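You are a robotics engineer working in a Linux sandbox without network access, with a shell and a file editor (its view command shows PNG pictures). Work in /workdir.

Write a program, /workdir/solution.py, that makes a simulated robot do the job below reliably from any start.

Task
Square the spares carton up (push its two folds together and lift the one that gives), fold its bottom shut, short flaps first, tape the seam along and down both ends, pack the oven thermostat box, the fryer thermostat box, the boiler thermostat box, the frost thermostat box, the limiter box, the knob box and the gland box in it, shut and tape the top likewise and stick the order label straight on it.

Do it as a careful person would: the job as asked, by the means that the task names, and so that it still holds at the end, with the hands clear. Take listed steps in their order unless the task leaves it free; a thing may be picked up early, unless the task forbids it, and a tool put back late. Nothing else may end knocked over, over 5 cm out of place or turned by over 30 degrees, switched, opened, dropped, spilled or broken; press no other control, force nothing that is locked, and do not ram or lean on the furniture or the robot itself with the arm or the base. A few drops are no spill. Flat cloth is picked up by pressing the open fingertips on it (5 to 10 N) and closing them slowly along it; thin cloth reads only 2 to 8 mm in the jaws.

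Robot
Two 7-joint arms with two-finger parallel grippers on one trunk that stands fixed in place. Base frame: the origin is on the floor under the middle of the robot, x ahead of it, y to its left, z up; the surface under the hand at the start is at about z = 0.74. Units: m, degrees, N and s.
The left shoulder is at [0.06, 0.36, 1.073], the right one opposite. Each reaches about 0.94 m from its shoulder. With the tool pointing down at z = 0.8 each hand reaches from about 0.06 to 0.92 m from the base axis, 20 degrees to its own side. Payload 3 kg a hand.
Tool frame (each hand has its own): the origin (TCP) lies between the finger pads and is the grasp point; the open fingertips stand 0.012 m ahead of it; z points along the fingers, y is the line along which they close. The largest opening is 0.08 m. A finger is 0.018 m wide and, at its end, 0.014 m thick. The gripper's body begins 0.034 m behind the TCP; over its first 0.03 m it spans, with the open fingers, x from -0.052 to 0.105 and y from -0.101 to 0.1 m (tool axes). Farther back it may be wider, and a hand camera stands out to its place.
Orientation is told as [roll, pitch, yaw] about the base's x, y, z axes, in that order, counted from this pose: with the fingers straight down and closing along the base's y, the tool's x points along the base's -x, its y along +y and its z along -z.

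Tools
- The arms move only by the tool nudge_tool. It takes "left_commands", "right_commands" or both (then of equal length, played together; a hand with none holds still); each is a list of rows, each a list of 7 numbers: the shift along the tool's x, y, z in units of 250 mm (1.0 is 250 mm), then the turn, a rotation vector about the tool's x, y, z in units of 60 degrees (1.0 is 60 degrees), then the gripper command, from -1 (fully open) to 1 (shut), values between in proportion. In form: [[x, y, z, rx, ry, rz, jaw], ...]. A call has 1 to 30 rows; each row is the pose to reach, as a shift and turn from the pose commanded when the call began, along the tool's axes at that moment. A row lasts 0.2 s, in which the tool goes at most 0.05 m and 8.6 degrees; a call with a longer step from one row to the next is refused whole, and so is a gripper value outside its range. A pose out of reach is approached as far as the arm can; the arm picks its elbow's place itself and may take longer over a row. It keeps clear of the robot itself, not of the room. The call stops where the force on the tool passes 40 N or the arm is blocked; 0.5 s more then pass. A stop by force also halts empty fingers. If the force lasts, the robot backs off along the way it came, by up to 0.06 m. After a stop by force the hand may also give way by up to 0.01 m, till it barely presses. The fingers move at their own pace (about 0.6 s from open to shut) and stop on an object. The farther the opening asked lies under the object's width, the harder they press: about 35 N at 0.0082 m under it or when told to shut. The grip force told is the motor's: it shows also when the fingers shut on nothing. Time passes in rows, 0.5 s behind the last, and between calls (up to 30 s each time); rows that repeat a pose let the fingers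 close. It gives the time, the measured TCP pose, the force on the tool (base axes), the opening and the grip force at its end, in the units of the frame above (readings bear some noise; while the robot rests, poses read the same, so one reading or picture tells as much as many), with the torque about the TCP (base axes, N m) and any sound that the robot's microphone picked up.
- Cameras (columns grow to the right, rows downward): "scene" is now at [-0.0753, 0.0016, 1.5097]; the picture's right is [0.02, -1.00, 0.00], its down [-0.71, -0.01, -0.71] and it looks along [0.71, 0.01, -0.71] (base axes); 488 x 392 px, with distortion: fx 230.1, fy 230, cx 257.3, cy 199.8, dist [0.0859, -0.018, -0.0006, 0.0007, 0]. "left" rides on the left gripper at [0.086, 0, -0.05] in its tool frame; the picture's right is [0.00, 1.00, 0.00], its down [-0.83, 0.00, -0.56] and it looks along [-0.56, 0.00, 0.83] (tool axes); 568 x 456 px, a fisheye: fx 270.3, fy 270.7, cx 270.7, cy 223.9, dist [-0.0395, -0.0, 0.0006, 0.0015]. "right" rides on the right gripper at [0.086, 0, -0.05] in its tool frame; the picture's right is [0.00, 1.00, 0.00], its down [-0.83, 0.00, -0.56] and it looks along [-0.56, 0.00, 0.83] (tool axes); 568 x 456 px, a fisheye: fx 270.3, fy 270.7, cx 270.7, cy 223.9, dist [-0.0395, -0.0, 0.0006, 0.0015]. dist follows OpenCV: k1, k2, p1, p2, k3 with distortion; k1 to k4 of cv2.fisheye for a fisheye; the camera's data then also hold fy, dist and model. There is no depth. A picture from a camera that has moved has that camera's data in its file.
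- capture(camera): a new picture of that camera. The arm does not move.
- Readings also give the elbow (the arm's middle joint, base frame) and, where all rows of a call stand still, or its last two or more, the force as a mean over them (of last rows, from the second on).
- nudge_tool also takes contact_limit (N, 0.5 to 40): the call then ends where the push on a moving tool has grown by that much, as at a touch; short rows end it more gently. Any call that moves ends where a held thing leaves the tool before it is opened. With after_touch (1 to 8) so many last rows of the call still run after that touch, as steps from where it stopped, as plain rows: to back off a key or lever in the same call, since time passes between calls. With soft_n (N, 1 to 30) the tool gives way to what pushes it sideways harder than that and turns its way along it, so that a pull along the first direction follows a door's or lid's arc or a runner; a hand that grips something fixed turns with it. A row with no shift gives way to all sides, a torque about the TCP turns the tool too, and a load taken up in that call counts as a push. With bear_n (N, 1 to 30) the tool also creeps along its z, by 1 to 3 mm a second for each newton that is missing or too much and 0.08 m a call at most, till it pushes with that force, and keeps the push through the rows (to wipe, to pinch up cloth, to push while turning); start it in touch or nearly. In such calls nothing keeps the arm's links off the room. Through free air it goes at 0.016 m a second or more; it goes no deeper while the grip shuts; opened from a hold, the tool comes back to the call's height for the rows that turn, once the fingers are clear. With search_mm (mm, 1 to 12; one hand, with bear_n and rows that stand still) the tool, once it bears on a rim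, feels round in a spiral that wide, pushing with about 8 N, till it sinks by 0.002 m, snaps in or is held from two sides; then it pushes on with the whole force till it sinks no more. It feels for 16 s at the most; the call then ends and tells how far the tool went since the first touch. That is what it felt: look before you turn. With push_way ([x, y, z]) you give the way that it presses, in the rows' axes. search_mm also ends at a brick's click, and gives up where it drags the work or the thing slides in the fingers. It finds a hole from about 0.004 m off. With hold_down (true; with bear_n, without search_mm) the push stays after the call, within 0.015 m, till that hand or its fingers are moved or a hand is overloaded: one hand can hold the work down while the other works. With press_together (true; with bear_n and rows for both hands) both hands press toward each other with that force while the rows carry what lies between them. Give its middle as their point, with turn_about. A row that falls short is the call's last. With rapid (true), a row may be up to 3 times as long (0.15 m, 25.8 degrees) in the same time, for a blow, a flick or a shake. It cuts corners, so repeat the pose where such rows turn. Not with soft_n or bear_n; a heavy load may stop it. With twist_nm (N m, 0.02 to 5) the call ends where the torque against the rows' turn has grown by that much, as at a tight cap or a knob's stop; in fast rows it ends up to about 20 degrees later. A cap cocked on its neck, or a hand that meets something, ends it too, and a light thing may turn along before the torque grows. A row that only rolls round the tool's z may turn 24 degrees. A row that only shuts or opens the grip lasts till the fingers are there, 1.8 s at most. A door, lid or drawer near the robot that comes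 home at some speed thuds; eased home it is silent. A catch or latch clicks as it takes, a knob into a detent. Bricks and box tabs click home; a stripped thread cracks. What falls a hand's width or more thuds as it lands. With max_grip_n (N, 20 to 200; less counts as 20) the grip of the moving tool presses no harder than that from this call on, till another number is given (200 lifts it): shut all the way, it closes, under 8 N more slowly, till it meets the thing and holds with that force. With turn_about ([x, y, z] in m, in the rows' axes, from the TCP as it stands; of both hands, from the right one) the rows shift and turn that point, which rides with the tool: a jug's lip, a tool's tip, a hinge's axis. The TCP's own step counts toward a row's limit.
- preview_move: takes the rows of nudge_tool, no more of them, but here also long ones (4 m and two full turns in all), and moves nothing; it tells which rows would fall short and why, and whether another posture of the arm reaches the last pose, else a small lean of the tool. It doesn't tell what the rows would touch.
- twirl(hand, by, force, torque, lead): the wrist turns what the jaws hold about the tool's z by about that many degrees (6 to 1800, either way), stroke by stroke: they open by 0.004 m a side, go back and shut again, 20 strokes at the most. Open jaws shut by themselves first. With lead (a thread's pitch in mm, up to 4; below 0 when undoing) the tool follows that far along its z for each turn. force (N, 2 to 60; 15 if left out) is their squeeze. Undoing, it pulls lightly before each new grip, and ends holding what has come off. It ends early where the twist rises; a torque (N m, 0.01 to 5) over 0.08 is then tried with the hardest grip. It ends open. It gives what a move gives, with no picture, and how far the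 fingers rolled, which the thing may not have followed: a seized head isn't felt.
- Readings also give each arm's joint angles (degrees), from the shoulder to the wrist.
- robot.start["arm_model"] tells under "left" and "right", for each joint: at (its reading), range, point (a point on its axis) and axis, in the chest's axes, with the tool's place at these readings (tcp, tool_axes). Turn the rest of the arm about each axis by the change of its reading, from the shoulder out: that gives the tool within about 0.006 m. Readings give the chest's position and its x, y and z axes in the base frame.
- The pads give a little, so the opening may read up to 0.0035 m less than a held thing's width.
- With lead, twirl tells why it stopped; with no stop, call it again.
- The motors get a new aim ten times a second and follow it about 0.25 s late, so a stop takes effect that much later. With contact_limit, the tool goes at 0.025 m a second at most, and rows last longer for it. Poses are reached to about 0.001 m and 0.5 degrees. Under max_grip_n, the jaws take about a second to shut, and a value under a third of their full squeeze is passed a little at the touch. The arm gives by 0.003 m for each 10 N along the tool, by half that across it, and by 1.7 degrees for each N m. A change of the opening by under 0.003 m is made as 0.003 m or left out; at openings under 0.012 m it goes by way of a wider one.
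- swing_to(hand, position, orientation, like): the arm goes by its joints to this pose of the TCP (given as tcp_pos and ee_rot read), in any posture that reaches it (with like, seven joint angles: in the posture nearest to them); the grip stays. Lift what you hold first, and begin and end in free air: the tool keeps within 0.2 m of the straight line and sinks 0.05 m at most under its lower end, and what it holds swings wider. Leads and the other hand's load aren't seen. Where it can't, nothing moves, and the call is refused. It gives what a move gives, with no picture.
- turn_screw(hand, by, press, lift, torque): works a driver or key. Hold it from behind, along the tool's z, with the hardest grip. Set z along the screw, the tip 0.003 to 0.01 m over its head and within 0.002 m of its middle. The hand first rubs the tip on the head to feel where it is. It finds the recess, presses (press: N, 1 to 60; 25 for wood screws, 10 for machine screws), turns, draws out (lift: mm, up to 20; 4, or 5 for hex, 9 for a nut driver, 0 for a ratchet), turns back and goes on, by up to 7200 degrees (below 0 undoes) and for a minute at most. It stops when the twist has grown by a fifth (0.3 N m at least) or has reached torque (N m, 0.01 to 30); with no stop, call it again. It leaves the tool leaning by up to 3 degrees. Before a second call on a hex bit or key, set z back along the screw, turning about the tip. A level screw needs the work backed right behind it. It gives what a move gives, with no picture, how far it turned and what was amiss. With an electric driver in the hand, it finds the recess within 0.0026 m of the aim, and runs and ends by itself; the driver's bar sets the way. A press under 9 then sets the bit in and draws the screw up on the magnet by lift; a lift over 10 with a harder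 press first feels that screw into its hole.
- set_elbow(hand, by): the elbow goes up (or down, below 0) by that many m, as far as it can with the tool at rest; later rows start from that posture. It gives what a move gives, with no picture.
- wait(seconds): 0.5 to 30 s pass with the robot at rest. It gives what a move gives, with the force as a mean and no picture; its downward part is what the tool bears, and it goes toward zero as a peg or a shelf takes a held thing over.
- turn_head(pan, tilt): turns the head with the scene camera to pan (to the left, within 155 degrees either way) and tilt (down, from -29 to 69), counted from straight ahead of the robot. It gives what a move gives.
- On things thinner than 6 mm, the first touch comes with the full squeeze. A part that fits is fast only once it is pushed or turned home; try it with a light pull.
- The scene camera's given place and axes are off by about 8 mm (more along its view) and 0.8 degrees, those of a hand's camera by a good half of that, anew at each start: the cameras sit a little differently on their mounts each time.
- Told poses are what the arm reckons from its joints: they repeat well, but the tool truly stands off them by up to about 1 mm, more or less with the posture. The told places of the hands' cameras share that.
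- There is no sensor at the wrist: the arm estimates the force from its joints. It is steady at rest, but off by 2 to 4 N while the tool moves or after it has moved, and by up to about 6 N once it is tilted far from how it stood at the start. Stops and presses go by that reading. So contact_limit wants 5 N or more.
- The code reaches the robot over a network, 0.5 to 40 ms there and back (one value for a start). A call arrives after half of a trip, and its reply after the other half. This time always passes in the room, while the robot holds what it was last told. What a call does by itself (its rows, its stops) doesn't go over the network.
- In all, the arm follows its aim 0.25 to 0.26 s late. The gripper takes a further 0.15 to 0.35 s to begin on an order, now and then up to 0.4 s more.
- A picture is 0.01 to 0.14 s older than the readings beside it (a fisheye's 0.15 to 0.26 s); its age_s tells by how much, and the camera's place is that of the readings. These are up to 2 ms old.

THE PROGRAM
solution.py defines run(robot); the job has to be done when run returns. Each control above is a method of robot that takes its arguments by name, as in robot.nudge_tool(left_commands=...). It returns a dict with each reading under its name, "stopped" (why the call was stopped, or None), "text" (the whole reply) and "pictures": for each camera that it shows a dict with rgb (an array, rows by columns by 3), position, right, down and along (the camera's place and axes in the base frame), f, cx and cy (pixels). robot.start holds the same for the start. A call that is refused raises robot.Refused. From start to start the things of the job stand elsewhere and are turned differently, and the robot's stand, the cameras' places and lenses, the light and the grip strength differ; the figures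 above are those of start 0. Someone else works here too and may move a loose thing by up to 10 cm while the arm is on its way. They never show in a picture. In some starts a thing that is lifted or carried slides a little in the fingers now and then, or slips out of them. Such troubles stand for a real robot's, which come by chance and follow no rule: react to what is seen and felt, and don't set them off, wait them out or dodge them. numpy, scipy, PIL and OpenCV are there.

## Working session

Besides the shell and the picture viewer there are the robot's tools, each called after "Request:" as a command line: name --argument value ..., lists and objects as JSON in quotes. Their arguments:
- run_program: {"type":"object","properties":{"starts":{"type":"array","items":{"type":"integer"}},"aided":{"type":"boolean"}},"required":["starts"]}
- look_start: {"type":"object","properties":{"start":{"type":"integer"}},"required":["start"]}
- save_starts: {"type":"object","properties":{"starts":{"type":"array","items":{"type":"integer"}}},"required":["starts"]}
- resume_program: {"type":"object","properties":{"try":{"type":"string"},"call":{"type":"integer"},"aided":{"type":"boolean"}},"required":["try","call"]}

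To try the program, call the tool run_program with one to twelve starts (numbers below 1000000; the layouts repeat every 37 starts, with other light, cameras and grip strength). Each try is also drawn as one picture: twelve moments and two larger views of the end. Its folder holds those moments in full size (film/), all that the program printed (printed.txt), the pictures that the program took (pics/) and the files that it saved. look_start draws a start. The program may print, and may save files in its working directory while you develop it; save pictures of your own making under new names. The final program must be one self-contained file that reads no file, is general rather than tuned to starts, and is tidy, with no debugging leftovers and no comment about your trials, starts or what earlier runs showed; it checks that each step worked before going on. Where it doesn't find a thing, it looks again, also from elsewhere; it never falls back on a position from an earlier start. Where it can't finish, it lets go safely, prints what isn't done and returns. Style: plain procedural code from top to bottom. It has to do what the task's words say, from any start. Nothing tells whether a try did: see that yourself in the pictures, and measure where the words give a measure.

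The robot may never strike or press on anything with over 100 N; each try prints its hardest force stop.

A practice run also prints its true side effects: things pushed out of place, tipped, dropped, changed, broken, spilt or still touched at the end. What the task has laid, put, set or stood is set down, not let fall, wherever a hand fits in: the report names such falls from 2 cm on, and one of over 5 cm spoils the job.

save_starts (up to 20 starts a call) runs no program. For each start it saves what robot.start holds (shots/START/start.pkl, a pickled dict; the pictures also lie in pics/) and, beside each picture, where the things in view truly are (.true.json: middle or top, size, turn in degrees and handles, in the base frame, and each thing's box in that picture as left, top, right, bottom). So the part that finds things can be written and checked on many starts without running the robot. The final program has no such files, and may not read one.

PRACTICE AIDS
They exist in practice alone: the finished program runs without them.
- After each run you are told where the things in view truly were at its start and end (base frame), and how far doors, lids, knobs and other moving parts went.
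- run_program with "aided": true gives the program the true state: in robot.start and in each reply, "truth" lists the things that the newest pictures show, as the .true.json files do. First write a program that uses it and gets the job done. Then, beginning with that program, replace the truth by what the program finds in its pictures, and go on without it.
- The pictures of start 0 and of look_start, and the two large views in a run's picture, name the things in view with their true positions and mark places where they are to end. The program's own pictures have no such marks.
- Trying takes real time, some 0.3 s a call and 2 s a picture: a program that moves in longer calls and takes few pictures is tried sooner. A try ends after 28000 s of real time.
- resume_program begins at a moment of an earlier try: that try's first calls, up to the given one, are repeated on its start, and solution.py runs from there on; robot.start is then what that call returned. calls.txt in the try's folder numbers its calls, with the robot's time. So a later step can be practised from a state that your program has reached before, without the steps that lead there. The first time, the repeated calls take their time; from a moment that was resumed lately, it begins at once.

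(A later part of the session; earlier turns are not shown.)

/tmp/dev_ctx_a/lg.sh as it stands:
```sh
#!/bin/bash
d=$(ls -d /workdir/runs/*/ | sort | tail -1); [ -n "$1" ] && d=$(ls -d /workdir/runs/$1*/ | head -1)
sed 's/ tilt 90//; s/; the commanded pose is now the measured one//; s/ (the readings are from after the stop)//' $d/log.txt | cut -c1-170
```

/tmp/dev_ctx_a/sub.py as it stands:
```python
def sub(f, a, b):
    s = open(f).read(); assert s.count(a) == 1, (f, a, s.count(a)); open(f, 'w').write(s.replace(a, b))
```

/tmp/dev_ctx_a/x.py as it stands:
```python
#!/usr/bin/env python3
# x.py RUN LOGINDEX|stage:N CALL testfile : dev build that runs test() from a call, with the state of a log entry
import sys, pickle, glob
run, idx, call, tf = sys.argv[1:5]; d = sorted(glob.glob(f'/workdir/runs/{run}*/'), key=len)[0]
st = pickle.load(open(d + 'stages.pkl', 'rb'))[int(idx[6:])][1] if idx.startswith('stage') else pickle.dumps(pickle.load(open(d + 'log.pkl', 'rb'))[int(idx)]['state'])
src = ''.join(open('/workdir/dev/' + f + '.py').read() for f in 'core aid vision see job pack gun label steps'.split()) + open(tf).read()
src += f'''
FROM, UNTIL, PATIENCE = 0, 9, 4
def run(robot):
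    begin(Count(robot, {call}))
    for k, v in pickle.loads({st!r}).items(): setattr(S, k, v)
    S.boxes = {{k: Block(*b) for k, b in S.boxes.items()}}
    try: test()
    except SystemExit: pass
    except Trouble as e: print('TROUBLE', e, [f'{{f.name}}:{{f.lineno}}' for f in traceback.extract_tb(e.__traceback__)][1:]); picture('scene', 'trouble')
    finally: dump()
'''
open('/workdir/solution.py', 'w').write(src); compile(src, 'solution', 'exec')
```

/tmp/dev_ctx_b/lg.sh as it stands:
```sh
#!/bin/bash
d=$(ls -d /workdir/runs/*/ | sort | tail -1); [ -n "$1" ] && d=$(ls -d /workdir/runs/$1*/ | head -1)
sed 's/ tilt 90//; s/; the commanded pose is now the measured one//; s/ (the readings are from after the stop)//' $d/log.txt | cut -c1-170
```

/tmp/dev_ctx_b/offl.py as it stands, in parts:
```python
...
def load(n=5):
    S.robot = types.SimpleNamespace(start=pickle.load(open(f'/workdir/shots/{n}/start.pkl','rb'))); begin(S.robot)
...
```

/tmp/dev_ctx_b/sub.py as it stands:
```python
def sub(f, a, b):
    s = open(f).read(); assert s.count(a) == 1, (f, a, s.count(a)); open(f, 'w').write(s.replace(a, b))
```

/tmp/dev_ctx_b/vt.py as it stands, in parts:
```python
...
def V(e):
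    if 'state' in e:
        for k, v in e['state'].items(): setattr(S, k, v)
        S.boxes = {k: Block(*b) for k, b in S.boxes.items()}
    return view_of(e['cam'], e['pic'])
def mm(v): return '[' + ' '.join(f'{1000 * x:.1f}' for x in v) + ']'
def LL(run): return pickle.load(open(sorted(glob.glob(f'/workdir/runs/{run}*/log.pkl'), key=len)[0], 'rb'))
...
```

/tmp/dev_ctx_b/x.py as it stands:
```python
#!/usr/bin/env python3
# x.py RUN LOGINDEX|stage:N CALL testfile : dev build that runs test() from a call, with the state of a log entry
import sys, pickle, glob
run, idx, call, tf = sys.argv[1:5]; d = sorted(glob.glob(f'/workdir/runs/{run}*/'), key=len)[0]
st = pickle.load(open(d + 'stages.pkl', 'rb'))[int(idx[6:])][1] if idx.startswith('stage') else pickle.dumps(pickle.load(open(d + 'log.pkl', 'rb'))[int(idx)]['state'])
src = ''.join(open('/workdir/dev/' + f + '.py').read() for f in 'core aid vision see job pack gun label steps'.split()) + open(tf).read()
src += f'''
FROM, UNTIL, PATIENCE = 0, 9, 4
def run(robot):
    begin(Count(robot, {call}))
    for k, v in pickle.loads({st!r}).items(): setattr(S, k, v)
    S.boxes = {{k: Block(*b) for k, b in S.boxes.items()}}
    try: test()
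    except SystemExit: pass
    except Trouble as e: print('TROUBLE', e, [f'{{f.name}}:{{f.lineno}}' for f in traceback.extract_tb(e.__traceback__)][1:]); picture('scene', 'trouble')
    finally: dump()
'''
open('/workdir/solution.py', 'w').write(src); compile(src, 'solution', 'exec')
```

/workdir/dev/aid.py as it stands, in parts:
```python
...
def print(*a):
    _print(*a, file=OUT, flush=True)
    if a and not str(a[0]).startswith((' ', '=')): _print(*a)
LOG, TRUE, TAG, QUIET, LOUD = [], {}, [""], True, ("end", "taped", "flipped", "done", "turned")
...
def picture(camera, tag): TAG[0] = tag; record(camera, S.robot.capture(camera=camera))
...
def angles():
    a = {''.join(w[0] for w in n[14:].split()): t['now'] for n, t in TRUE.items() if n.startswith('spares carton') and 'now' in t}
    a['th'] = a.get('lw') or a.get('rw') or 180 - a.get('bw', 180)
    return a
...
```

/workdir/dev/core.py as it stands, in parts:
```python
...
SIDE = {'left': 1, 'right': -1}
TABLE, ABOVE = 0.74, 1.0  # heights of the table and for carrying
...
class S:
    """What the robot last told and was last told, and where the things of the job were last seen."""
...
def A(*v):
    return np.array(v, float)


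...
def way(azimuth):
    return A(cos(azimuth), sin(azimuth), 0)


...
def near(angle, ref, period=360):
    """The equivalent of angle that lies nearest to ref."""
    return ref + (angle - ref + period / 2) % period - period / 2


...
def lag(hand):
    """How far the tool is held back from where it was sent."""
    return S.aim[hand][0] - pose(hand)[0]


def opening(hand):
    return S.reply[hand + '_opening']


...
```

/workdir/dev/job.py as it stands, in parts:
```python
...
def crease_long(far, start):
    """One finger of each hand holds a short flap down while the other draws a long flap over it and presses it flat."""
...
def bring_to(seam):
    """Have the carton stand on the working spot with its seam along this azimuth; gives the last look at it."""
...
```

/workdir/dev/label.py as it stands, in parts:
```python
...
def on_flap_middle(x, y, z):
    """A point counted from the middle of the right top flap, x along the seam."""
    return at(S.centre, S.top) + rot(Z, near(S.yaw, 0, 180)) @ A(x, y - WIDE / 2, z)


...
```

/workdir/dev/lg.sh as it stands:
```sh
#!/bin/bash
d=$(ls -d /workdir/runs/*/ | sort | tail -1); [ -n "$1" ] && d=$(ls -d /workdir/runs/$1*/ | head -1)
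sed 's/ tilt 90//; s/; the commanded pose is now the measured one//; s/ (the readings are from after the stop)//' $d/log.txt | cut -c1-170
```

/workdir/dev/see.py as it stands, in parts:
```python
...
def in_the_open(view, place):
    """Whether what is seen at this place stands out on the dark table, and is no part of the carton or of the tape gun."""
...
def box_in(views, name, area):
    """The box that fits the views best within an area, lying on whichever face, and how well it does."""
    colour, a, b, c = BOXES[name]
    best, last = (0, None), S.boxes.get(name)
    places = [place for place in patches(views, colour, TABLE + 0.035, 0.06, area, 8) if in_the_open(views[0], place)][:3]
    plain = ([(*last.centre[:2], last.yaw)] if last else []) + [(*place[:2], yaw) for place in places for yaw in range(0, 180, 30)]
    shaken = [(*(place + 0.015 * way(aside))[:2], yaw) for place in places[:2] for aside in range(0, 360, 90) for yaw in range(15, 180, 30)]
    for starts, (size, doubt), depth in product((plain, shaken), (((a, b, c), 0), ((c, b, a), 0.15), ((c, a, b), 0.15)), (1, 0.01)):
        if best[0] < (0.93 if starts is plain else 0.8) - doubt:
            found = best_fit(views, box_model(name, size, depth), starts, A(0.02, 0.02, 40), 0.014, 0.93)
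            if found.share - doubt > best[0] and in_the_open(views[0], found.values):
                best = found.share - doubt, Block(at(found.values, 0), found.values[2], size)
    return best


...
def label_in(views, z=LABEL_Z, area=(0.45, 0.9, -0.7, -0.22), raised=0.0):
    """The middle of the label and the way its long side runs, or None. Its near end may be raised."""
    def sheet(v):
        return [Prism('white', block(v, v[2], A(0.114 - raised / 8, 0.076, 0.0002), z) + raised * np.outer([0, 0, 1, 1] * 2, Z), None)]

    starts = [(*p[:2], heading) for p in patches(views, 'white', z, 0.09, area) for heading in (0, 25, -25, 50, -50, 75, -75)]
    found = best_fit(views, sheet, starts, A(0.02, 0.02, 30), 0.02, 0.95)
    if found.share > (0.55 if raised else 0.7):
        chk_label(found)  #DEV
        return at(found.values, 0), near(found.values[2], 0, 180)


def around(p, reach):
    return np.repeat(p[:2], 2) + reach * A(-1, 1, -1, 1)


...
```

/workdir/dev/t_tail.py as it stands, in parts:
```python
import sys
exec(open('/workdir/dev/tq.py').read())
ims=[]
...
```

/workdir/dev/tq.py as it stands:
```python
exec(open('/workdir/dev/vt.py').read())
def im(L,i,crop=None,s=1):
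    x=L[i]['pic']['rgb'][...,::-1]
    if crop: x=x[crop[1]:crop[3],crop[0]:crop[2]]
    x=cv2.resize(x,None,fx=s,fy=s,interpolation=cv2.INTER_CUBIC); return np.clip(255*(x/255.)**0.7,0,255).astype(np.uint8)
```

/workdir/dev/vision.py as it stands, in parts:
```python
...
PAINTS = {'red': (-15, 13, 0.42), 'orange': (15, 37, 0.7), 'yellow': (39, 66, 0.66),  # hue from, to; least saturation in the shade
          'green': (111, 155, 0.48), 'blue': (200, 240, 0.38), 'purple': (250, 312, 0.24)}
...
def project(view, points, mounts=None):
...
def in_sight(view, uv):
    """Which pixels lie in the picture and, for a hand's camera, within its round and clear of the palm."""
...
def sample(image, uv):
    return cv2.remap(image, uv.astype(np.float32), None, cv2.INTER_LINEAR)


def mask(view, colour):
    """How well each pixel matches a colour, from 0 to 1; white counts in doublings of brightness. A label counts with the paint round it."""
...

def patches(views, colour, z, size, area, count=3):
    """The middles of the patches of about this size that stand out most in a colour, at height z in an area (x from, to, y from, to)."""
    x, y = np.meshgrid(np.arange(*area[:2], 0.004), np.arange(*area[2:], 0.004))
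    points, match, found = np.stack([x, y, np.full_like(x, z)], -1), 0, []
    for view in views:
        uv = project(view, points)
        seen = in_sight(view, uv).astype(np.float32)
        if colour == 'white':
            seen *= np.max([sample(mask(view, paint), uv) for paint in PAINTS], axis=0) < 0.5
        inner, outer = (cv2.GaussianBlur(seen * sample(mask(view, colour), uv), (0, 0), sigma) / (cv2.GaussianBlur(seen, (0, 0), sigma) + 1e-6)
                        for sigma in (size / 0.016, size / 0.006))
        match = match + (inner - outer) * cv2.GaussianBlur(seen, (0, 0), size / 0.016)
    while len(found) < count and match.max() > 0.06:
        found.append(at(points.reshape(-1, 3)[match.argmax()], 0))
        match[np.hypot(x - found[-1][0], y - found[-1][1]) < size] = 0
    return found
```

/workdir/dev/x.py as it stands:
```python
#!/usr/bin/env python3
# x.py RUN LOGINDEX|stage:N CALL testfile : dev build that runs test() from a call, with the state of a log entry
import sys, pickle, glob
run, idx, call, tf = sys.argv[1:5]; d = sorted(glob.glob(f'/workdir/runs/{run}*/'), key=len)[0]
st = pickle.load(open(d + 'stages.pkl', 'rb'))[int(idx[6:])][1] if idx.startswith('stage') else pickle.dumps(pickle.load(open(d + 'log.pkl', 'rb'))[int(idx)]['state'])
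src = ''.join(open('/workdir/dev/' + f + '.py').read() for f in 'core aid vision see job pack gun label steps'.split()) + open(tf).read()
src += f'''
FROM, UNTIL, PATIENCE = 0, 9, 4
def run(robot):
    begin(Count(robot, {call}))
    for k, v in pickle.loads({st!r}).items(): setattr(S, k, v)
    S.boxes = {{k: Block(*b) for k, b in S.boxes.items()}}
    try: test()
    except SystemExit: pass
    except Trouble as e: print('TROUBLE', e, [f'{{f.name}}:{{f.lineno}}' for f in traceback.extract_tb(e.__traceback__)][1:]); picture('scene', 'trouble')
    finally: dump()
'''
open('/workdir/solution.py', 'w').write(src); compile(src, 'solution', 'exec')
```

View /workdir/view/a.png

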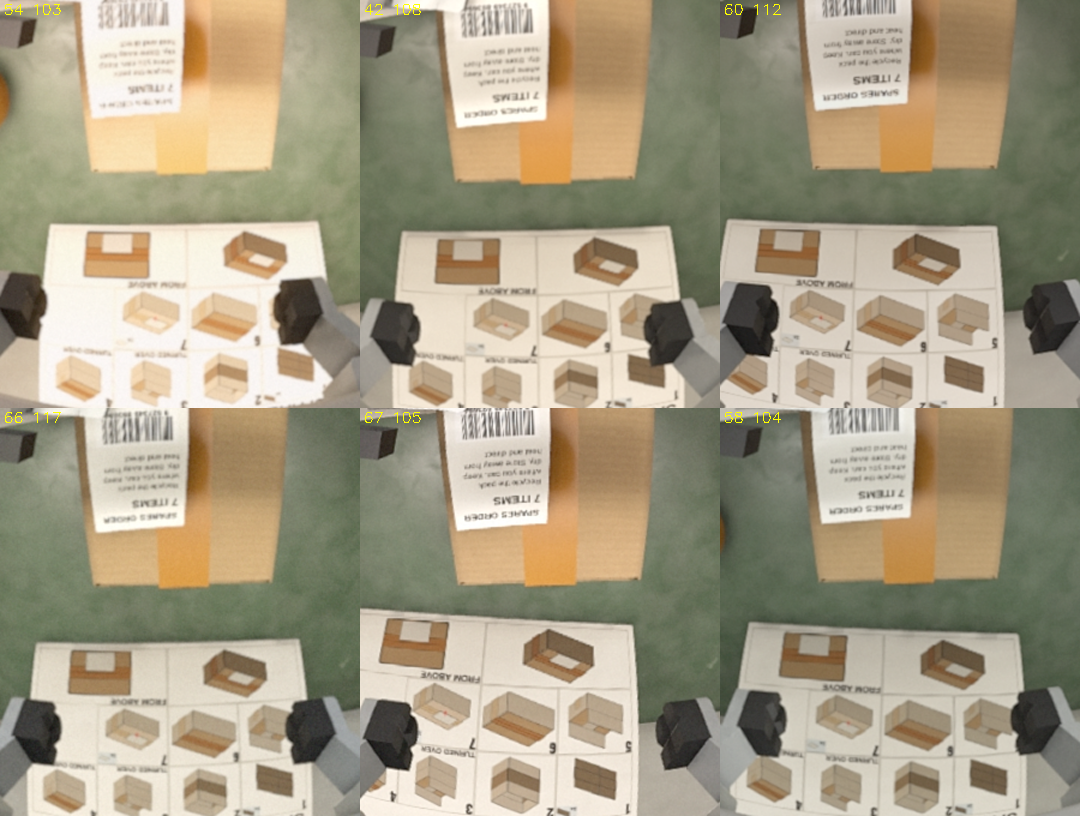

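```bash
cd /workdir/dev; cat > t_lab.py <<'E'
import sys
exec(open('/workdir/dev/vt.py').read())
n=0; sh={}
for run in sys.argv[1:]:
  for d in sorted(glob.glob(f'/workdir/runs/{run}/log.pkl')):
    L=pickle.load(open(d,'rb'))
    for i,e in enumerate(L):
        t={x['name']:x for x in e['truth']}.get('order label')
        if e['tag'] not in ('lay_label','label_on_carton','take_label','find_gun') or not t: continue
        v=V(e); got=[]
        _bf=best_fit
        def best_fit(*a,**k): r=_bf(*a,**k); got.append(r.share); return r
        if e['tag']=='lay_label':
            f=label_in([v],S.top+0.006,around(on_flap_middle(0.003,0.005,0),0.08),0.016)
        elif e['tag']=='label_on_carton':
            f=label_in([v],S.top,around(S.centre,0.1))
            if abs(t['centre'][2]-0.845)>0.004:
                best_fit=_bf
                if f: print(d[14:-8],i,'FALSE',got)
                continue
        else:
            f=label_in([v])
            if abs(t['centre'][2]-0.815)>0.004: best_fit=_bf; continue
        best_fit=_bf
        sh.setdefault(e['tag'],[]).append(got[0])
        if not f: print(d[14:-8],i,e['tag'],'none',round(got[0],2)); continue
        err=(f[0]-t['centre'])[:2]; a=near(f[1]-t['yaw']-90,0,180)
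        if np.abs(err).max()>0.005 or abs(a)>3: print(d[14:-8],i,e['tag'],mm(err),round(a,1),round(got[0],2))
for k,v in sh.items(): print(k,len(v),np.round(np.percentile(v,[0,5,50]),2))
E
python3 t_lab.py '110_start*' 2>&1 | tail -30; cat > /tmp/e1.py <<'E'
from sub import sub
sub('vision.py', '''def patches(views, colour, z, size, area, count=3):
    """The middles of the patches of about this size that stand out most in a colour, at height z in an area (x from, to, y from, to)."""''',
'''def patches(views, colour, z, size, area, count=3, other=()):
    """The middles of the patches of about this size that stand out most in a colour, at height z in an area (x from, to, y from, to).
    What has one of the other colours is left out."""''')
sub('vision.py', """        if colour == 'white':
            seen *= np.max([sample(mask(view, paint), uv) for paint in PAINTS], axis=0) < 0.5
""", """        for paint in other:
            seen *= sample(mask(view, paint), uv) < 0.5
""")
sub('see.py', "places = [place for place in patches(views, colour, TABLE + 0.035, 0.06, area, 8) if in_the_open(views[0], place)][:3]",
"""places = patches(views, colour, TABLE + 0.035, 0.06, area, 8, () if colour in PAINTS else PAINTS)
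    places = [place for place in places if in_the_open(views[0], place)][:3]""")
E
PYTHONPATH=. python3 /tmp/e1.py; echo AFTER; python3 t_lab.py '110_start*' '109_start*' '107_start*' '098_start*' 2>&1 | tail -40
```

```text
110_start42 106 take_label none 0.58
110_start42 108 lay_label [34.1 -1.8] -0.9 0.57
110_start42 110 lay_label none 0.55
110_start42 112 lay_label [33.6 -1.5] -1.3 0.56
110_start42 114 lay_label none 0.55
110_start42 116 lay_label none 0.55
110_start54 103 lay_label none 0.52
110_start60 112 lay_label none 0.54
110_start60 114 lay_label none 0.53
110_start60 116 lay_label none 0.53
110_start65 106 take_label none 0.58
110_start65 108 lay_label [36.0 0.2] -1.2 0.55
110_start65 110 lay_label [35.6 -0.5] -1.0 0.57
110_start66 115 take_label none 0.57
110_start66 117 lay_label [36.2 -1.1] -1.3 0.56
110_start66 119 lay_label none 0.54
110_start66 121 lay_label none 0.54
110_start66 123 lay_label [36.2 -1.6] -1.6 0.56
110_start66 125 lay_label none 0.54
110_start67 103 take_label none 0.56
110_start67 105 lay_label [34.5 -1.2] -1.5 0.55
110_start67 107 lay_label none 0.53
110_start67 109 lay_label [34.8 -1.8] -1.5 0.55
110_start67 111 lay_label none 0.54
110_start67 113 lay_label [34.7 -1.5] -1.5 0.55
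110_start67 115 lay_label none 0.54
find_gun 45 [0.99 1.   1.  ]
take_label 11 [0.56 0.56 0.97]
lay_label 34 [0.52 0.53 0.55]
label_on_carton 8 [0.86 0.86 1.  ]
AFTER
110_start42 106 take_label none 0.58
110_start66 115 take_label none 0.59
110_start67 103 take_label none 0.56
109_start37 29 find_gun [19.6 1.1] 89.5 0.78
109_start37 34 find_gun none 0.63
109_start37 87 find_gun [19.5 1.6] 89.6 0.82
109_start37 92 find_gun none 0.61
109_start40 115 take_label none 0.57
109_start45 115 take_label none 0.56
109_start47 38 find_gun [7.2 25.8] 89.6 0.77
109_start47 95 find_gun [7.3 25.0] 89.7 0.77
107_start27 110 take_label none 0.56
098_start16 101 take_label none 0.54
098_start7 97 take_label none 0.6
find_gun 112 [0.61 0.91 1.  ]
take_label 30 [0.54 0.56 0.97]
lay_label 58 [0.72 0.84 0.87]
label_on_carton 46 [0.86 0.9  1.  ]
```

```bash
cd /workdir/dev; python3 - <<'E'
exec(open('/workdir/dev/tq.py').read())
ims=[]
for r,i in (('110_start42',106),('110_start67',103),('109_start40',115),('109_start37',29),('109_start47',38),('110_start58',102)):
    L=LL(r); x=im(L,i,None,0.75); cv2.putText(x,f'{r} {i} {L[i]["tag"]}',(3,14),0,0.5,(0,255,255),1); ims.append(x)
    print(r, L[i]['state']['label'], [t for t in L[i]['truth'] if t['name']=='order label'])
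sheet(ims,3)
E
```

```text
110_start42 (array([ 0.674, -0.484,  0.   ]), np.float64(-0.32119475852988444)) [{'name': 'order label', 'centre': [0.675, -0.485, 0.815], 'size': [0.076, 0.114, 0.0], 'yaw': -90.0, 'tilt': 0, 'foot_top_z': [0.814, 0.816]}]
110_start67 (array([ 0.752, -0.529,  0.   ]), np.float64(-9.720564485985008)) [{'name': 'order label', 'centre': [0.753, -0.53, 0.815], 'size': [0.076, 0.114, 0.0], 'yaw': -100.0, 'tilt': 0, 'foot_top_z': [0.814, 0.816]}]
109_start40 (array([ 0.701, -0.526,  0.   ]), np.float64(-3.479752750868016)) [{'name': 'order label', 'centre': [0.703, -0.528, 0.815], 'size': [0.076, 0.114, 0.0], 'yaw': -93.0, 'tilt': 0, 'foot_top_z': [0.814, 0.816]}]
109_start37 (array([ 0.607, -0.458,  0.   ]), np.float64(-5.653079922151363)) [{'name': 'order label', 'centre': [0.607, -0.458, 0.815], 'size': [0.076, 0.114, 0.0], 'yaw': -95.0, 'tilt': 0, 'foot_top_z': [0.814, 0.816]}]
109_start47 (array([ 0.554, -0.537,  0.   ]), np.float64(32.83234018428587)) [{'name': 'order label', 'centre': [0.553, -0.536, 0.815], 'size': [0.076, 0.114, 0.0], 'yaw': -57.0, 'tilt': 0, 'foot_top_z': [0.814, 0.816]}]
110_start58 (array([ 0.665, -0.458,  0.   ]), np.float64(1.9910983284930523)) [{'name': 'order label', 'centre': [0.663, -0.456, 0.815], 'size': [0.076, 0.114, 0.0], 'yaw': -88.0, 'tilt': 0, 'foot_top_z': [0.814, 0.816]}]
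```

View /workdir/view/a.png

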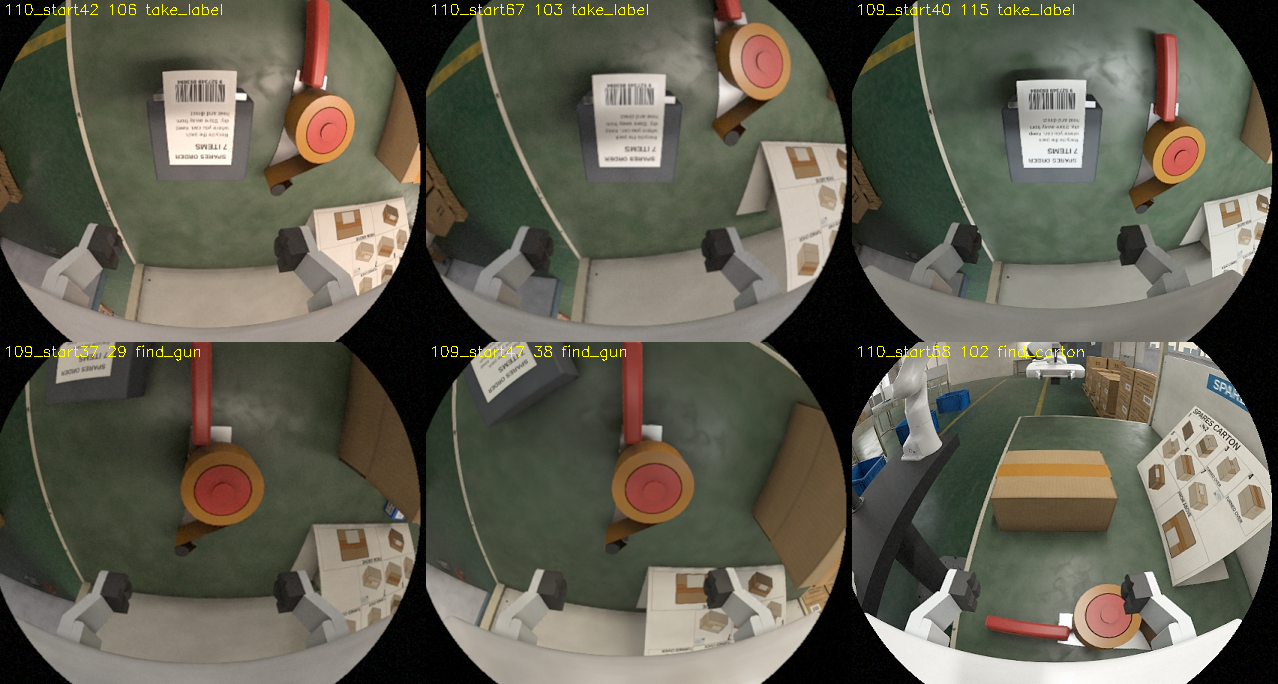

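```bash
cd /workdir/dev; cat > /tmp/e1.py <<'E'
from sub import sub
sub('see.py', """    starts = [(*p[:2], heading) for p in patches(views, 'white', z, 0.09, area) for heading in (0, 25, -25, 50, -50, 75, -75)]
    found = best_fit(views, sheet, starts, A(0.02, 0.02, 30), 0.02, 0.95)
    if found.share > (0.55 if raised else 0.7):
""", """    tries = product(patches(views, 'white', z, 0.09, area), (0, 25, -25, 50, -50, 75, -75), (0, -0.02, 0.02))
    found = best_fit(views, sheet, [(*(p + d * way(heading))[:2], heading) for p, heading, d in tries], A(0.02, 0.02, 30), 0.02, 0.95)
    if found.share > (0.65 if raised else 0.75) and in_sight(views[0], project(views[0], sheet(found.values)[0].corners)).all():
""")
E
PYTHONPATH=. python3 /tmp/e1.py; time python3 t_lab.py '110_start*' '109_start*' '107_start*' '098_start*' 2>&1 | tail -40; ./lg.sh 110_start56 | tail -22 | cut -c1-220; ./lg.sh 110_start62 | grep -A8 "== 8" | cut -c1-220
```

```text
110_start56 25 find_gun none 1.0
110_start56 27 find_gun none 1.0
110_start56 29 find_gun none 1.0
110_start56 32 find_gun none 1.0
109_start37 29 find_gun none 1.0
109_start37 34 find_gun none 1.0
109_start37 87 find_gun none 1.0
109_start37 92 find_gun none 1.0
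109_start47 33 find_gun none 1.0
109_start47 38 find_gun none 1.0
109_start47 90 find_gun none 1.0
109_start47 95 find_gun none 1.0
109_start59 37 find_gun none 1.0
109_start59 42 find_gun none 1.0
109_start59 47 find_gun none 1.0
109_start59 52 find_gun none 1.0
109_start59 108 find_gun none 1.0
109_start59 113 find_gun none 1.0
find_gun 112 [0.99 1.   1.  ]
take_label 30 [0.95 0.96 0.98]
lay_label 58 [0.81 0.84 0.87]
label_on_carton 46 [0.86 0.9  1.  ]
   flaps [39. 44.] {'rbf': 87, 'lbf': 87}
== 3 tape the bottom call 114 t 228
   gun [661 -276] -4.4 0.96 err [2 -1] 0.6
   label [588 -371] 4.2 1.00 err [0 0] 0.2
put_gun_back: stopped in row 5 (right hand): the force on the tool passed its limit at 40 N
   TROUBLE call 119 t 238 ['put_gun_back:1347', 'slide_gun:1280', 'go:165'] qL[-32 30  9 104 62 96 44] qR[ 10 30 -2 115  1 35 12]
   gun [661 -276] -4.5 0.94 err [2 -1] 0.5
   label [589 -371] 4.3 1.00 err [1 -1] 0.3
put_gun_back: stopped in row 2 (right hand): the force on the tool changed by as much as was asked; the commanded pose now lies on the row's line, as far along as the too
   TROUBLE call 130 t 250 ['put_gun_back:1347', 'slide_gun:1281', 'go:165'] qL[-34 31  8 100 60 99 45] qR[ 10 31 -2 114  0 35 12]
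   settle right False [2 4 1]
   gun [661 -276] -4.4 0.91 err [2 -1] 0.6
   label [588 -371] 4.3 1.00 err [0 -1] 0.3
put_gun_back: stopped in row 2 (right hand): the force on the tool changed by as much as was asked; the commanded pose now lies on the row's line, as far along as the too
   TROUBLE call 142 t 263 ['put_gun_back:1347', 'slide_gun:1281', 'go:165'] qL[-35 33  7 97 59 102 45] qR[ 10 31 -2 114  0 35 13]
   settle right False [1 5 0]
tape_seam: stopped in row 2 (right hand): the force on the tool changed by as much as was asked; the commanded pose now lies on the row's line, as far along as the tool g
   TROUBLE call 148 t 269 ['tape_seam:1584'] qL[-37 34  6 93 58 105 46] qR[ 9 14 -1 111 -1 55 14]
   gun [661 -276] -4.4 0.95 err [2 -1] 0.6
   label [589 -371] 4.2 1.00 err [1 -1] 0.2
put_gun_back: stopped in row 2 (right hand): the force on the tool changed by as much as was asked; the commanded pose now lies on the row's line, as far along as the too
   TROUBLE call 159 t 280 ['put_gun_back:1347', 'slide_gun:1281', 'go:165'] qL[-38 37  6 88 57 108 47] qR[ 9 31 -1 114  0 35 13]
== 8 stick the label on call 463 t 892
   carton [-0 1] 0.1 sk1 0.98 err [-1 1] 0.1
   carton [-0 1] -0.3 sk1 0.98 err [-1 1] -0.3
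   label [754 -542] 24.3 0.97 err [1 1] 0.3
put_label_on: a pose is out of reach
   TROUBLE call 476 t 915 ['put_label_on:1619', 'take_label:1445', 'go:165'] qL[-17 25  1 110 70 92 42] qR[-32 68  8 24 26 112 -36]
   carton [-0 0] -0.1 sk1 0.98 err [-0 0] -0.1
   carton [-0 1] -0.1 sk1 0.98 err [-0 1] -0.1
   label [754 -542] 24.3 0.97 err [1 1] 0.3
real	0m56.328s
user	0m54.902s
sys	0m0.787s
```

```bash
cd /workdir/dev; sed -n '897p;1445p' /workdir/solution.py; for s in 60 66; do ./lg.sh 110_start$s | grep -B9 -A9 "fold_flaps: " | cut -c1-200; done; ./lg.sh 110_start66 | grep -B4 -A12 "^tape_seam: " | cut -c1-200; python3 lv.py 110_start66 1 3 trouble
```

```text
    curl(SIDE, [held, (0.069, 101, 56, 0.072, -0.005, 0), pinched], (9, 14))
    go(right=[(at(S.aim['right'][0], 1.02), S.aim['right'][1]), (at(before, 1.0), R)], jaws={'right': 0.03})
   gripped gland 0.0448 696.3
   carton [-6 -1] 91.5 sk-1 0.86 err [-2 1] 0.5
   settle left (array([34., 31., -3., 85.,  1., 64., 32.]), array([ 12.,  33.,  25.,  85., -15.,  65.,  42.])) [0 -0 -0]
   set 0.0448 -0.0011 False
   ove[44 63 767]96/0 fry[-44 62 767]89/0 boi[44 -14 766]91/4 fro[-41 -17 766]92/4 lim[35 58 805]96/0 kno[-30 -17 807]2/4 gla[38 -16 801]91/4
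== 6 fold the top shut call 382 t 714
   carton [-5 -2] 91.7 sk0 0.80 err [-1 -0] 0.7
   shorts [0.06 0.13]
   flaps [ -8. -10.] {'rtf': 0, 'ltf': 0, 'btf': -8, 'ftf': -8}
fold_flaps: stopped in row 18 (right hand): the force on the tool passed its limit at 40 N
   TROUBLE call 388 t 731 ['fold_flaps:1577', 'crease_long:897', 'curl:890'] qL[-17 45 29 107 65 71 98] qR[-10 43 17 104 66 80 98]
   settle left False [-1 -1 1]
   carton [31 8] 96.9 sk0 0.85 err [-1 -0] -0.1
   carton [1 0] 90.0 sk-0 0.85 err [-1 0] 0.0
   shorts [0.77 1.71]
   flaps [ 17. -10.] {'ltf': 81, 'rtf': 82, 'btf': 16, 'ftf': -8}
   carton [8 0] 89.9 sk-0 0.81 err [-0 0] -0.1
   shorts [0.92 1.76]
   flaps [ 43. -10.] {'ltf': 86, 'rtf': 87, 'btf': 42, 'ftf': -8}
   gripped gland 0.0447 672.2
   carton [-0 0] 89.9 sk1 0.86 err [2 0] -0.1
   settle left (array([36., 32., -5., 84.,  3., 64., 30.]), array([ 14.,  34.,  23.,  83., -14.,  66.,  39.])) [-0 -0 0]
   set 0.0447 -0.0006 False
   ove[41 61 767]88/0 fry[-41 59 767]84/0 boi[43 -15 766]90/4 fro[-41 -15 766]90/4 lim[36 60 805]90/0 kno[-29 -15 807]90/4 gla[35 -17 801]90/4
== 6 fold the top shut call 369 t 689
   carton [-1 0] 89.9 sk1 0.81 err [1 0] -0.1
   shorts [0.11 0.51]
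   flaps [ -8. -10.] {'rtf': -1, 'ltf': 0, 'ftf': -9, 'btf': -9}
fold_flaps: stopped in row 17 (right hand): the force on the tool passed its limit at 40 N
   TROUBLE call 375 t 706 ['fold_flaps:1577', 'crease_long:897', 'curl:890'] qL[-14 44 25 105 65 74 98] qR[ -8 42 15 106 69 80 96]
   settle left False [0 -1 2]
   carton [11 -65] 102.3 sk1 0.82 err [1 -0] 0.3
   settle right False [-0 -0 2]
   carton [0 0] 90.0 sk1 0.82 err [0 0] -0.0
   shorts [0.75 0.55]
   flaps [13. -9.] {'rtf': 79, 'ltf': 78, 'btf': 12, 'ftf': -8}
   carton [12 1] 90.0 sk1 0.82 err [1 1] -0.0
   shorts [2.31 0.63]
   label [714 -559] -15.1 1.00 err [-1 1] -0.1
   aside 0.0
   gun gripped [-41 18 -0] -5.0 0 0.022
   force 38.9
tape_seam: stopped in row 10 (right hand): the held thing left the tool
   TROUBLE call 439 t 825 ['tape_seam:1588', 'tape:1372', 'go:165'] qL[-36 27 22 111 64 85 45] qR[ -5 13  4 100 16 53 13]
   gun [797 -417] 14.4 0.90 err [1 0] -0.6
   label [714 -559] -15.1 1.00 err [-1 1] -0.1
   carton [0 0] -0.4 sk-1 1.00 err [0 0] -0.4
   gun [717 -387] -5.1 0.97 err [1 1] -0.1
   label [714 -559] -15.1 1.00 err [-1 1] -0.1
   aside 0.0
   gun gripped [-41 18 0] -5.0 0 0.022
   force 39.3
   settle right (array([ 7., 51., 12., 61., 68., 65., 72.]), array([16., 51., -4., 60., 80., 71., 71.])) [0 -1 0]
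   [154. -52.] [3. 0.] 0.022 [-0.2 -0.4  0.1]  | 14 57 0 60 79 68 64
   slide [1 0] 0.71
/workdir/runs/110_start66/ (784, 1464, 3)
```

View /workdir/view/a.png

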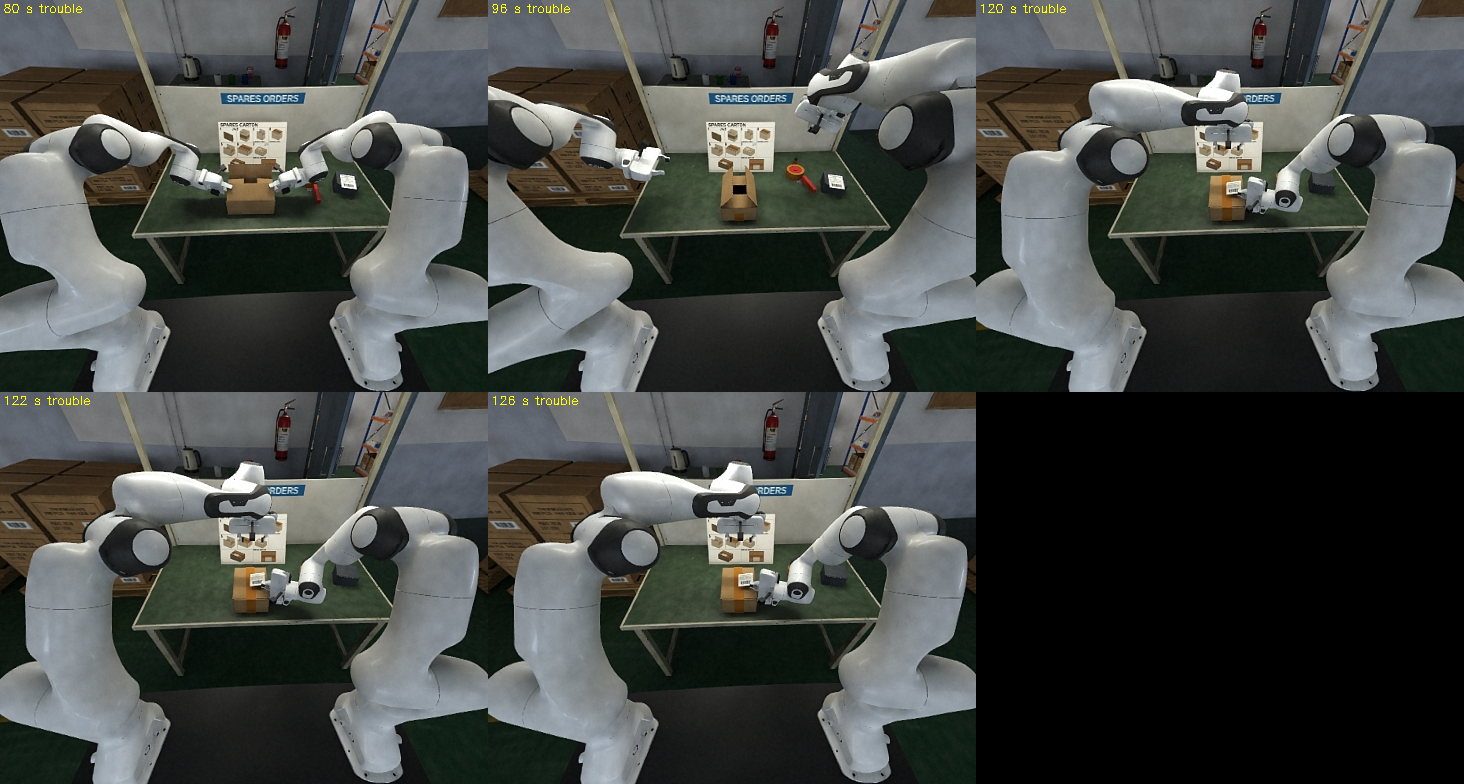

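```bash
cd /workdir/dev; cat > t2.py <<'E'
def test():
    global play
    views, seen = bring_to(90)
    _play = play
    def play(paths, jaws=None, **o):
        n = len(next(iter(paths.values())))
        if n != 23: return _play(paths, jaws, **o)
        for k in range(0, n, 2):
            try: _play({h: p[k:k + 2] for h, p in paths.items()}, {h: j[k:k + 2] for h, j in jaws.items()}, **o)
            finally:
                TRUE.clear(); picture('scene', f'r{k + 2}'); a = angles()
                print('  ', k + 2, *[f"F{np.round(S.reply[h + '_ft_force'])} T{np.round(S.reply[h + '_ft_torque'], 1)} lag{mm(lag(h))} o{1000 * opening(h):.0f}/{1000 * S.jaw[h]:.0f}" for h in SIDE], {k: round(v) for k, v in a.items() if k[1:] == 'tf'})
                if k + 2 in (14, 18): picture('left', 'l'); picture('right', 'r')
    crease_long(False, 0)
    st('done', 't')
E
./x.py 110_start66 stage:6 369 t2.py
```

```text
(no output)
```

Request:
resume_program --try "110_start66" --call 369 --aided true

```text
start 66: the program ran to its end; ended at 737 s after 66 calls; force stops 0; side effects: none; picture: runs/111_start66/film.png
truly, at the start (base frame, m): spares carton middle [0.602, -0.016, 0.742], turned -94.0 degrees; oven thermostat box middle [0.655, 0.285, 0.76], turned 40.0 degrees; spares carton inside top [0.557, -0.014, 0.828], turned -94.0 degrees; fryer thermostat box middle [0.566, 0.405, 0.76], turned 144.0 degrees; boiler thermostat box middle [0.837, 0.078, 0.76], turned -173.0 degrees; frost thermostat box middle [0.859, 0.186, 0.76], turned 178.0 degrees; limiter box middle [0.664, 0.178, 0.758], turned -144.0 degrees; knob box middle [0.718, 0.386, 0.761], turned 164.0 degrees; gland box middle [0.771, 0.287, 0.755], turned 36.0 degrees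; order label middle [0.715, -0.56, 0.815], turned -105.0 degrees; spares carton back top flap middle [0.684, -0.192, 0.752], turned to 0.0 degrees (shut 90.0, open 0.0); spares carton back wall middle [0.591, -0.186, 0.752], turned to 178.0 degrees (shut 90.0, open 0.0); spares carton front top flap middle [0.695, -0.022, 0.742], turned to 0.0 degrees (shut 90.0, open 0.0); spares carton back bottom flap middle [0.497, -0.18, 0.752], turned to 0.0 degrees (shut 90.0, open 0.0); spares carton left bottom flap middle [0.514, 0.024, 0.749], turned to 0.0 degrees (shut 90.0, open 0.0); red tape gun middle [0.76, -0.374, 0.769], turned -5.0 degrees
truly, at the end (base frame, m): spares carton middle [0.735, -0.009, 0.792], turned -90.0 degrees; oven thermostat box middle [0.691, 0.052, 0.767], turned 88.0 degrees; fryer thermostat box middle [0.609, 0.05, 0.767], turned 84.0 degrees; boiler thermostat box middle [0.693, -0.024, 0.765], turned -91.0 degrees; limiter box middle [0.686, 0.051, 0.805], turned -90.0 degrees; knob box middle [0.621, -0.024, 0.807], turned 90.0 degrees; gland box middle [0.685, -0.025, 0.801], turned 90.0 degrees; order label middle [0.715, -0.56, 0.815], turned -105.0 degrees; spares carton left top flap middle [0.649, 0.07, 0.842], turned to 86.6 degrees (shut 90.0, open 0.0); spares carton right top flap middle [0.648, -0.088, 0.842], turned to 86.6 degrees (shut 90.0, open 0.0); spares carton left wall middle [0.649, 0.113, 0.792], turned to 89.9 degrees (shut 90.0, open 0.0); spares carton right wall middle [0.648, -0.131, 0.792], turned to 89.9 degrees (shut 90.0, open 0.0); spares carton back top flap middle [0.591, -0.009, 0.875], turned to 42.1 degrees (shut 90.0, open 0.0); spares carton right bottom flap middle [0.648, -0.088, 0.745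], turned to 89.7 degrees (shut 90.0, open 0.0); spares carton front top flap middle [0.742, -0.009, 0.886], turned to -8.9 degrees (shut 90.0, open 0.0); spares carton back wall middle [0.562, -0.009, 0.792], turned to 90.1 degrees (shut 90.0, open 0.0)
truly, parts that move: spares carton back top flap turns from 90 (shut) to 0 (open) degrees: 0 at the start, -24.5 to 90.3 on the way, 42.1 at the end; spares carton back wall turns from 90 (shut) to 0 (open) degrees: 178 at the start, 45 to 178 on the way, 90.1 at the end; spares carton front top flap turns from 90 (shut) to 0 (open) degrees: 0 at the start, -25.1 to 0.9 on the way, -8.9 at the end; spares carton back bottom flap turns from 90 (shut) to 0 (open) degrees: 0 at the start, 0 to 90.3 on the way, 90.1 at the end; spares carton left bottom flap turns from 90 (shut) to 0 (open) degrees: 0 at the start, 0 to 99 on the way, 89.7 at the end; spares carton left wall turns from 90 (shut) to 0 (open) degrees: 2 at the start, 2 to 135 on the way, 89.9 at the end; spares carton front bottom flap turns from 90 (shut) to 0 (open) degrees: 0 at the start, 0 to 90.3 on the way, 90.1 at the end; spares carton left top flap turns from 90 (shut) to 0 (open) degrees: 0 at the start, 0 to 99.6 on the way, 86.6 at the end
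```

```bash
cd /workdir/dev; cat $(ls -d /workdir/runs/*/ | sort | tail -1)/log.txt | tr -s ' '
```

```text
 settle left False [1 0 -2]
 carton [-1 0] 89.5 sk0 0.82 err [-0 0] -0.5
 2 F[ 0. 3. -1.] T[-0.4 0. -0.4] lag[-0 0 -0] o80/80 F[ 1. -1. 0.] T[ 0. -0. 0.2] lag[-0 1 0] o80/80 {'ltf': 0, 'rtf': -1, 'btf': -9, 'ftf': -9}
 4 F[-1. 3. -2.] T[-0.2 -0. -0.2] lag[1 0 0] o80/80 F[ 0. -2. 2.] T[-0.1 0. 0. ] lag[-0 0 -0] o80/80 {'ltf': 0, 'rtf': -1, 'btf': -9, 'ftf': -9}
 6 F[-1. 3. -2.] T[-0.3 -0. -0.4] lag[0 0 0] o80/80 F[ 2. -3. 1.] T[0.2 0.1 0.1] lag[0 -0 0] o80/80 {'ltf': 0, 'rtf': -1, 'btf': -9, 'ftf': -9}
 8 F[-2. 7. -1.] T[-0.3 0. -0.2] lag[-1 -2 0] o80/80 F[-0. -5. 0.] T[ 0.1 0.1 -0.2] lag[-0 2 1] o80/80 {'ltf': 8, 'rtf': 9, 'btf': -9, 'ftf': -9}
 10 F[-2. 10. -2.] T[-0.3 0. 0. ] lag[-1 -3 -0] o80/80 F[ 0. -7. 2.] T[-0.2 0.1 -0.2] lag[-1 4 0] o80/80 {'ltf': 16, 'rtf': 16, 'btf': -9, 'ftf': -9}
 12 F[-1. 13. 3.] T[-0. -0.2 0.2] lag[-2 -6 -1] o80/80 F[ 1. -12. 6.] T[-0.4 -0.1 -0.3] lag[-2 5 -2] o80/80 {'ltf': 23, 'rtf': 24, 'btf': -9, 'ftf': -9}
 14 F[-4. 12. 4.] T[-0.2 -0.1 0.1] lag[-1 -5 -2] o79/80 F[-1. -8. 9.] T[-0.3 -0.2 -0.1] lag[-1 4 -2] o80/80 {'ltf': 39, 'rtf': 40, 'btf': -9, 'ftf': -9}
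 16 F[-5. 10. 5.] T[-0.2 -0.3 0.1] lag[-0 -3 -2] o79/80 F[-5. -7. 10.] T[-0.4 -0.1 -0.3] lag[-1 3 -2] o79/80 {'ltf': 57, 'rtf': 58, 'btf': -9, 'ftf': -9}
 18 F[-5. 8. 5.] T[-0.2 -0.3 -0.1] lag[-0 -2 -2] o79/80 F[-3. -6. 9.] T[-0.2 -0.1 -0.1] lag[-0 2 -3] o79/80 {'ltf': 75, 'rtf': 75, 'btf': -9, 'ftf': -9}
 20 F[-4. 6. 6.] T[-0.1 -0.4 -0.2] lag[0 -2 -2] o79/80 F[-5. -6. 8.] T[-0.1 -0.2 -0.2] lag[-0 2 -2] o80/80 {'ltf': 90, 'rtf': 90, 'btf': -9}
 22 F[-6. 6. 13.] T[-0.1 -0.7 -0.1] lag[-0 -2 -4] o79/80 F[-4. -4. 16.] T[-0.3 -0.4 0. ] lag[-0 1 -5] o79/80 {'ltf': 99, 'rtf': 96, 'btf': -9}
 24 F[-6. 6. 13.] T[-0.1 -0.7 -0.1] lag[-0 -2 -4] o79/80 F[-4. -4. 16.] T[-0.3 -0.4 0. ] lag[-0 1 -5] o79/80 {'ltf': 100, 'rtf': 96, 'btf': -9}
 2 F[-8. 7. 13.] T[-0.2 -0.5 0. ] lag[1 -1 -5] o78/78 F[-6. -5. 18.] T[-0.3 -0.5 -0.1] lag[1 1 -6] o78/78 {'ltf': 98, 'rtf': 96, 'btf': -9}
 4 F[-10. 7. 17.] T[-0. -0.8 0.2] lag[1 -1 -6] o78/76 F[-6. -4. 21.] T[-0.6 -0.6 -0.3] lag[0 1 -7] o78/76 {'ltf': 96, 'rtf': 95, 'btf': 1}
 6 F[-8. 7. 16.] T[ 0.1 -0.6 0. ] lag[-0 -1 -6] o72/75 F[-2. -6. 20.] T[-0.5 -0.5 -0.1] lag[-1 1 -7] o73/75 {'ltf': 92, 'rtf': 92, 'btf': 13}
 8 F[-9. 9. 19.] T[-0.1 -0.5 -0. ] lag[1 -1 -7] o70/73 F[-3. -3. 24.] T[-0.7 -0.4 -0.3] lag[-1 1 -8] o72/73 {'rtf': 89, 'ltf': 89, 'btf': 19}
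 10 F[-7. 9. 20.] T[ 0.1 -0.4 0. ] lag[0 -1 -8] o66/68 F[-1. -6. 20.] T[-0.3 -0.4 0.1] lag[-1 1 -8] o66/68 {'rtf': 87, 'ltf': 87, 'btf': 26}
 12 F[-10. 10. 21.] T[-0.1 -0.4 -0.1] lag[1 -1 -8] o57/60 F[-6. -7. 24.] T[-0.7 -0.2 -0.1] lag[0 1 -8] o57/60 {'rtf': 86, 'ltf': 87, 'btf': 31}
 14 F[-9. 9. 21.] T[ 0.2 -0.2 -0.1] lag[1 -1 -8] o50/52 F[-9. -6. 26.] T[-0.8 -0.2 -0.2] lag[1 1 -8] o49/52 {'rtf': 86, 'ltf': 86, 'btf': 36}
 16 F[-12. 10. 23.] T[ 0.4 -0.2 0.1] lag[2 -1 -8] o41/44 F[-8. -6. 24.] T[-0.8 -0. -0.1] lag[1 2 -8] o42/44 {'ltf': 87, 'rtf': 87, 'btf': 42, 'ftf': -9}
 18 F[-11. 8. 20.] T[ 0.4 -0. 0.1] lag[2 -1 -8] o34/36 F[-9. -9. 27.] T[-0.8 -0.1 -0.3] lag[0 2 -7] o33/36 {'ltf': 87, 'rtf': 87, 'btf': 47, 'ftf': -9}
 20 F[-11. 11. 21.] T[ 0.3 -0. 0. ] lag[1 -2 -7] o26/28 F[-8. -6. 24.] T[-0.7 -0. -0.1] lag[1 2 -7] o25/28 {'ltf': 88, 'rtf': 88, 'btf': 54, 'ftf': -9}
 22 F[-9. 10. 19.] T[0.2 0.1 0. ] lag[1 -2 -7] o18/20 F[-10. -8. 24.] T[-0.6 0.1 -0.2] lag[1 2 -7] o17/20 {'ltf': 88, 'rtf': 88, 'btf': 60, 'ftf': -9}
 24 F[-9. 11. 20.] T[0.1 0.1 0.1] lag[0 -2 -7] o14/16 F[-7. -9. 24.] T[-0.6 0.2 -0.2] lag[1 2 -7] o13/16 {'ltf': 88, 'rtf': 88, 'btf': 63, 'ftf': -9}
 done F [-1 2 -2] [0 0 -1] lag [-0 -0 1] [0 0 1] th=90 ltf=87 rtf=87 ftf=-9 btf=42 [735 -9 792] -90.0
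```

```bash
cd /workdir/dev; cat data.py offl.py; cat p3.py | head -40
```

```text
import glob, pickle, json, os
def logs(*pats):
    for pat in pats:
        for f in sorted(glob.glob(f'/workdir/runs/{pat}/log.pkl')):
            yield f.split('/')[-2], pickle.load(open(f, 'rb'))
def things(e): return {t['name']: t for t in e['truth']}
def shot(n):
    s = pickle.load(open(f'/workdir/shots/{n}/start.pkl', 'rb')); return s['pictures'], truth(n)
import pickle, types
exec(open('/workdir/dev/core.py').read())
def load(n=5):
    S.robot = types.SimpleNamespace(start=pickle.load(open(f'/workdir/shots/{n}/start.pkl','rb'))); begin(S.robot)
load()
np.set_printoptions(precision=3, suppress=True, linewidth=160)
import json, glob
def truth(n):
    T = {}
    for f in sorted(glob.glob(f'/workdir/shots/{n}/pics/*.true.json')):
        t = json.load(open(f)); t = t.get('things', t) if isinstance(t, dict) else t
        T.update({x['name']: x for x in t})
    return T
def flat_of(T):
    c = T['spares carton inside']; u = way(c['yaw'])
    return at(A(*c['top']) + 0.045 * np.cross(Z, u) + 0.085 * u, 0), c['yaw']
exec(open('vt.py').read())
import sys
C=pickle.load(open('corners.pkl','rb'))
def transfer(name, grasp, put, *where):
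    moves.append(name[:3]+('R' if grasp.hand=='right' else '')+(f'{grasp.lean}' if abs(grasp.lean)>20 else '')) if put is set_down else None
    if put is set_down: S.boxes[name]=where[0]
    else: del S.boxes[name]
for n in (map(int,sys.argv[1:]) if sys.argv[1:] else range(37)):
    load(n); T=truth(n); S.corner=C[n]
    if any(k+' box' not in T for k in BOXES) or 'red tape gun' not in T: print(n,'(partly hidden)',[k for k in BOXES if k+' box' not in T])
    m,yaw=flat_of(T); S.flat=A(*m[:2],yaw); g=T.get('red tape gun'); gy=(g['centre'][1]-0.017) if g else -0.32
    S.spot=A(0.635,max(-0.01,gy+0.31),0); S.boxes={k:Block(at(T[k+' box']['centre'],0),T[k+' box']['yaw'],BOXES[k][1:]) for k in BOXES if k+' box' in T}
    moves=[]; t=time.time(); clear_away(); left=[k for k,b in S.boxes.items() if np.linalg.norm(b.centre-S.spot)<0.245]; moves.append('|')
    S.top=TOP_UP; S.centre=S.spot
    try:
        for k in list(S.boxes): pack(k,0,0,0)
    except Trouble as e: moves.append(str(e))
    print(n,*moves,'INWAY' if left else '',left or '',f'{time.time()-t:.0f}s',flush=True)
```

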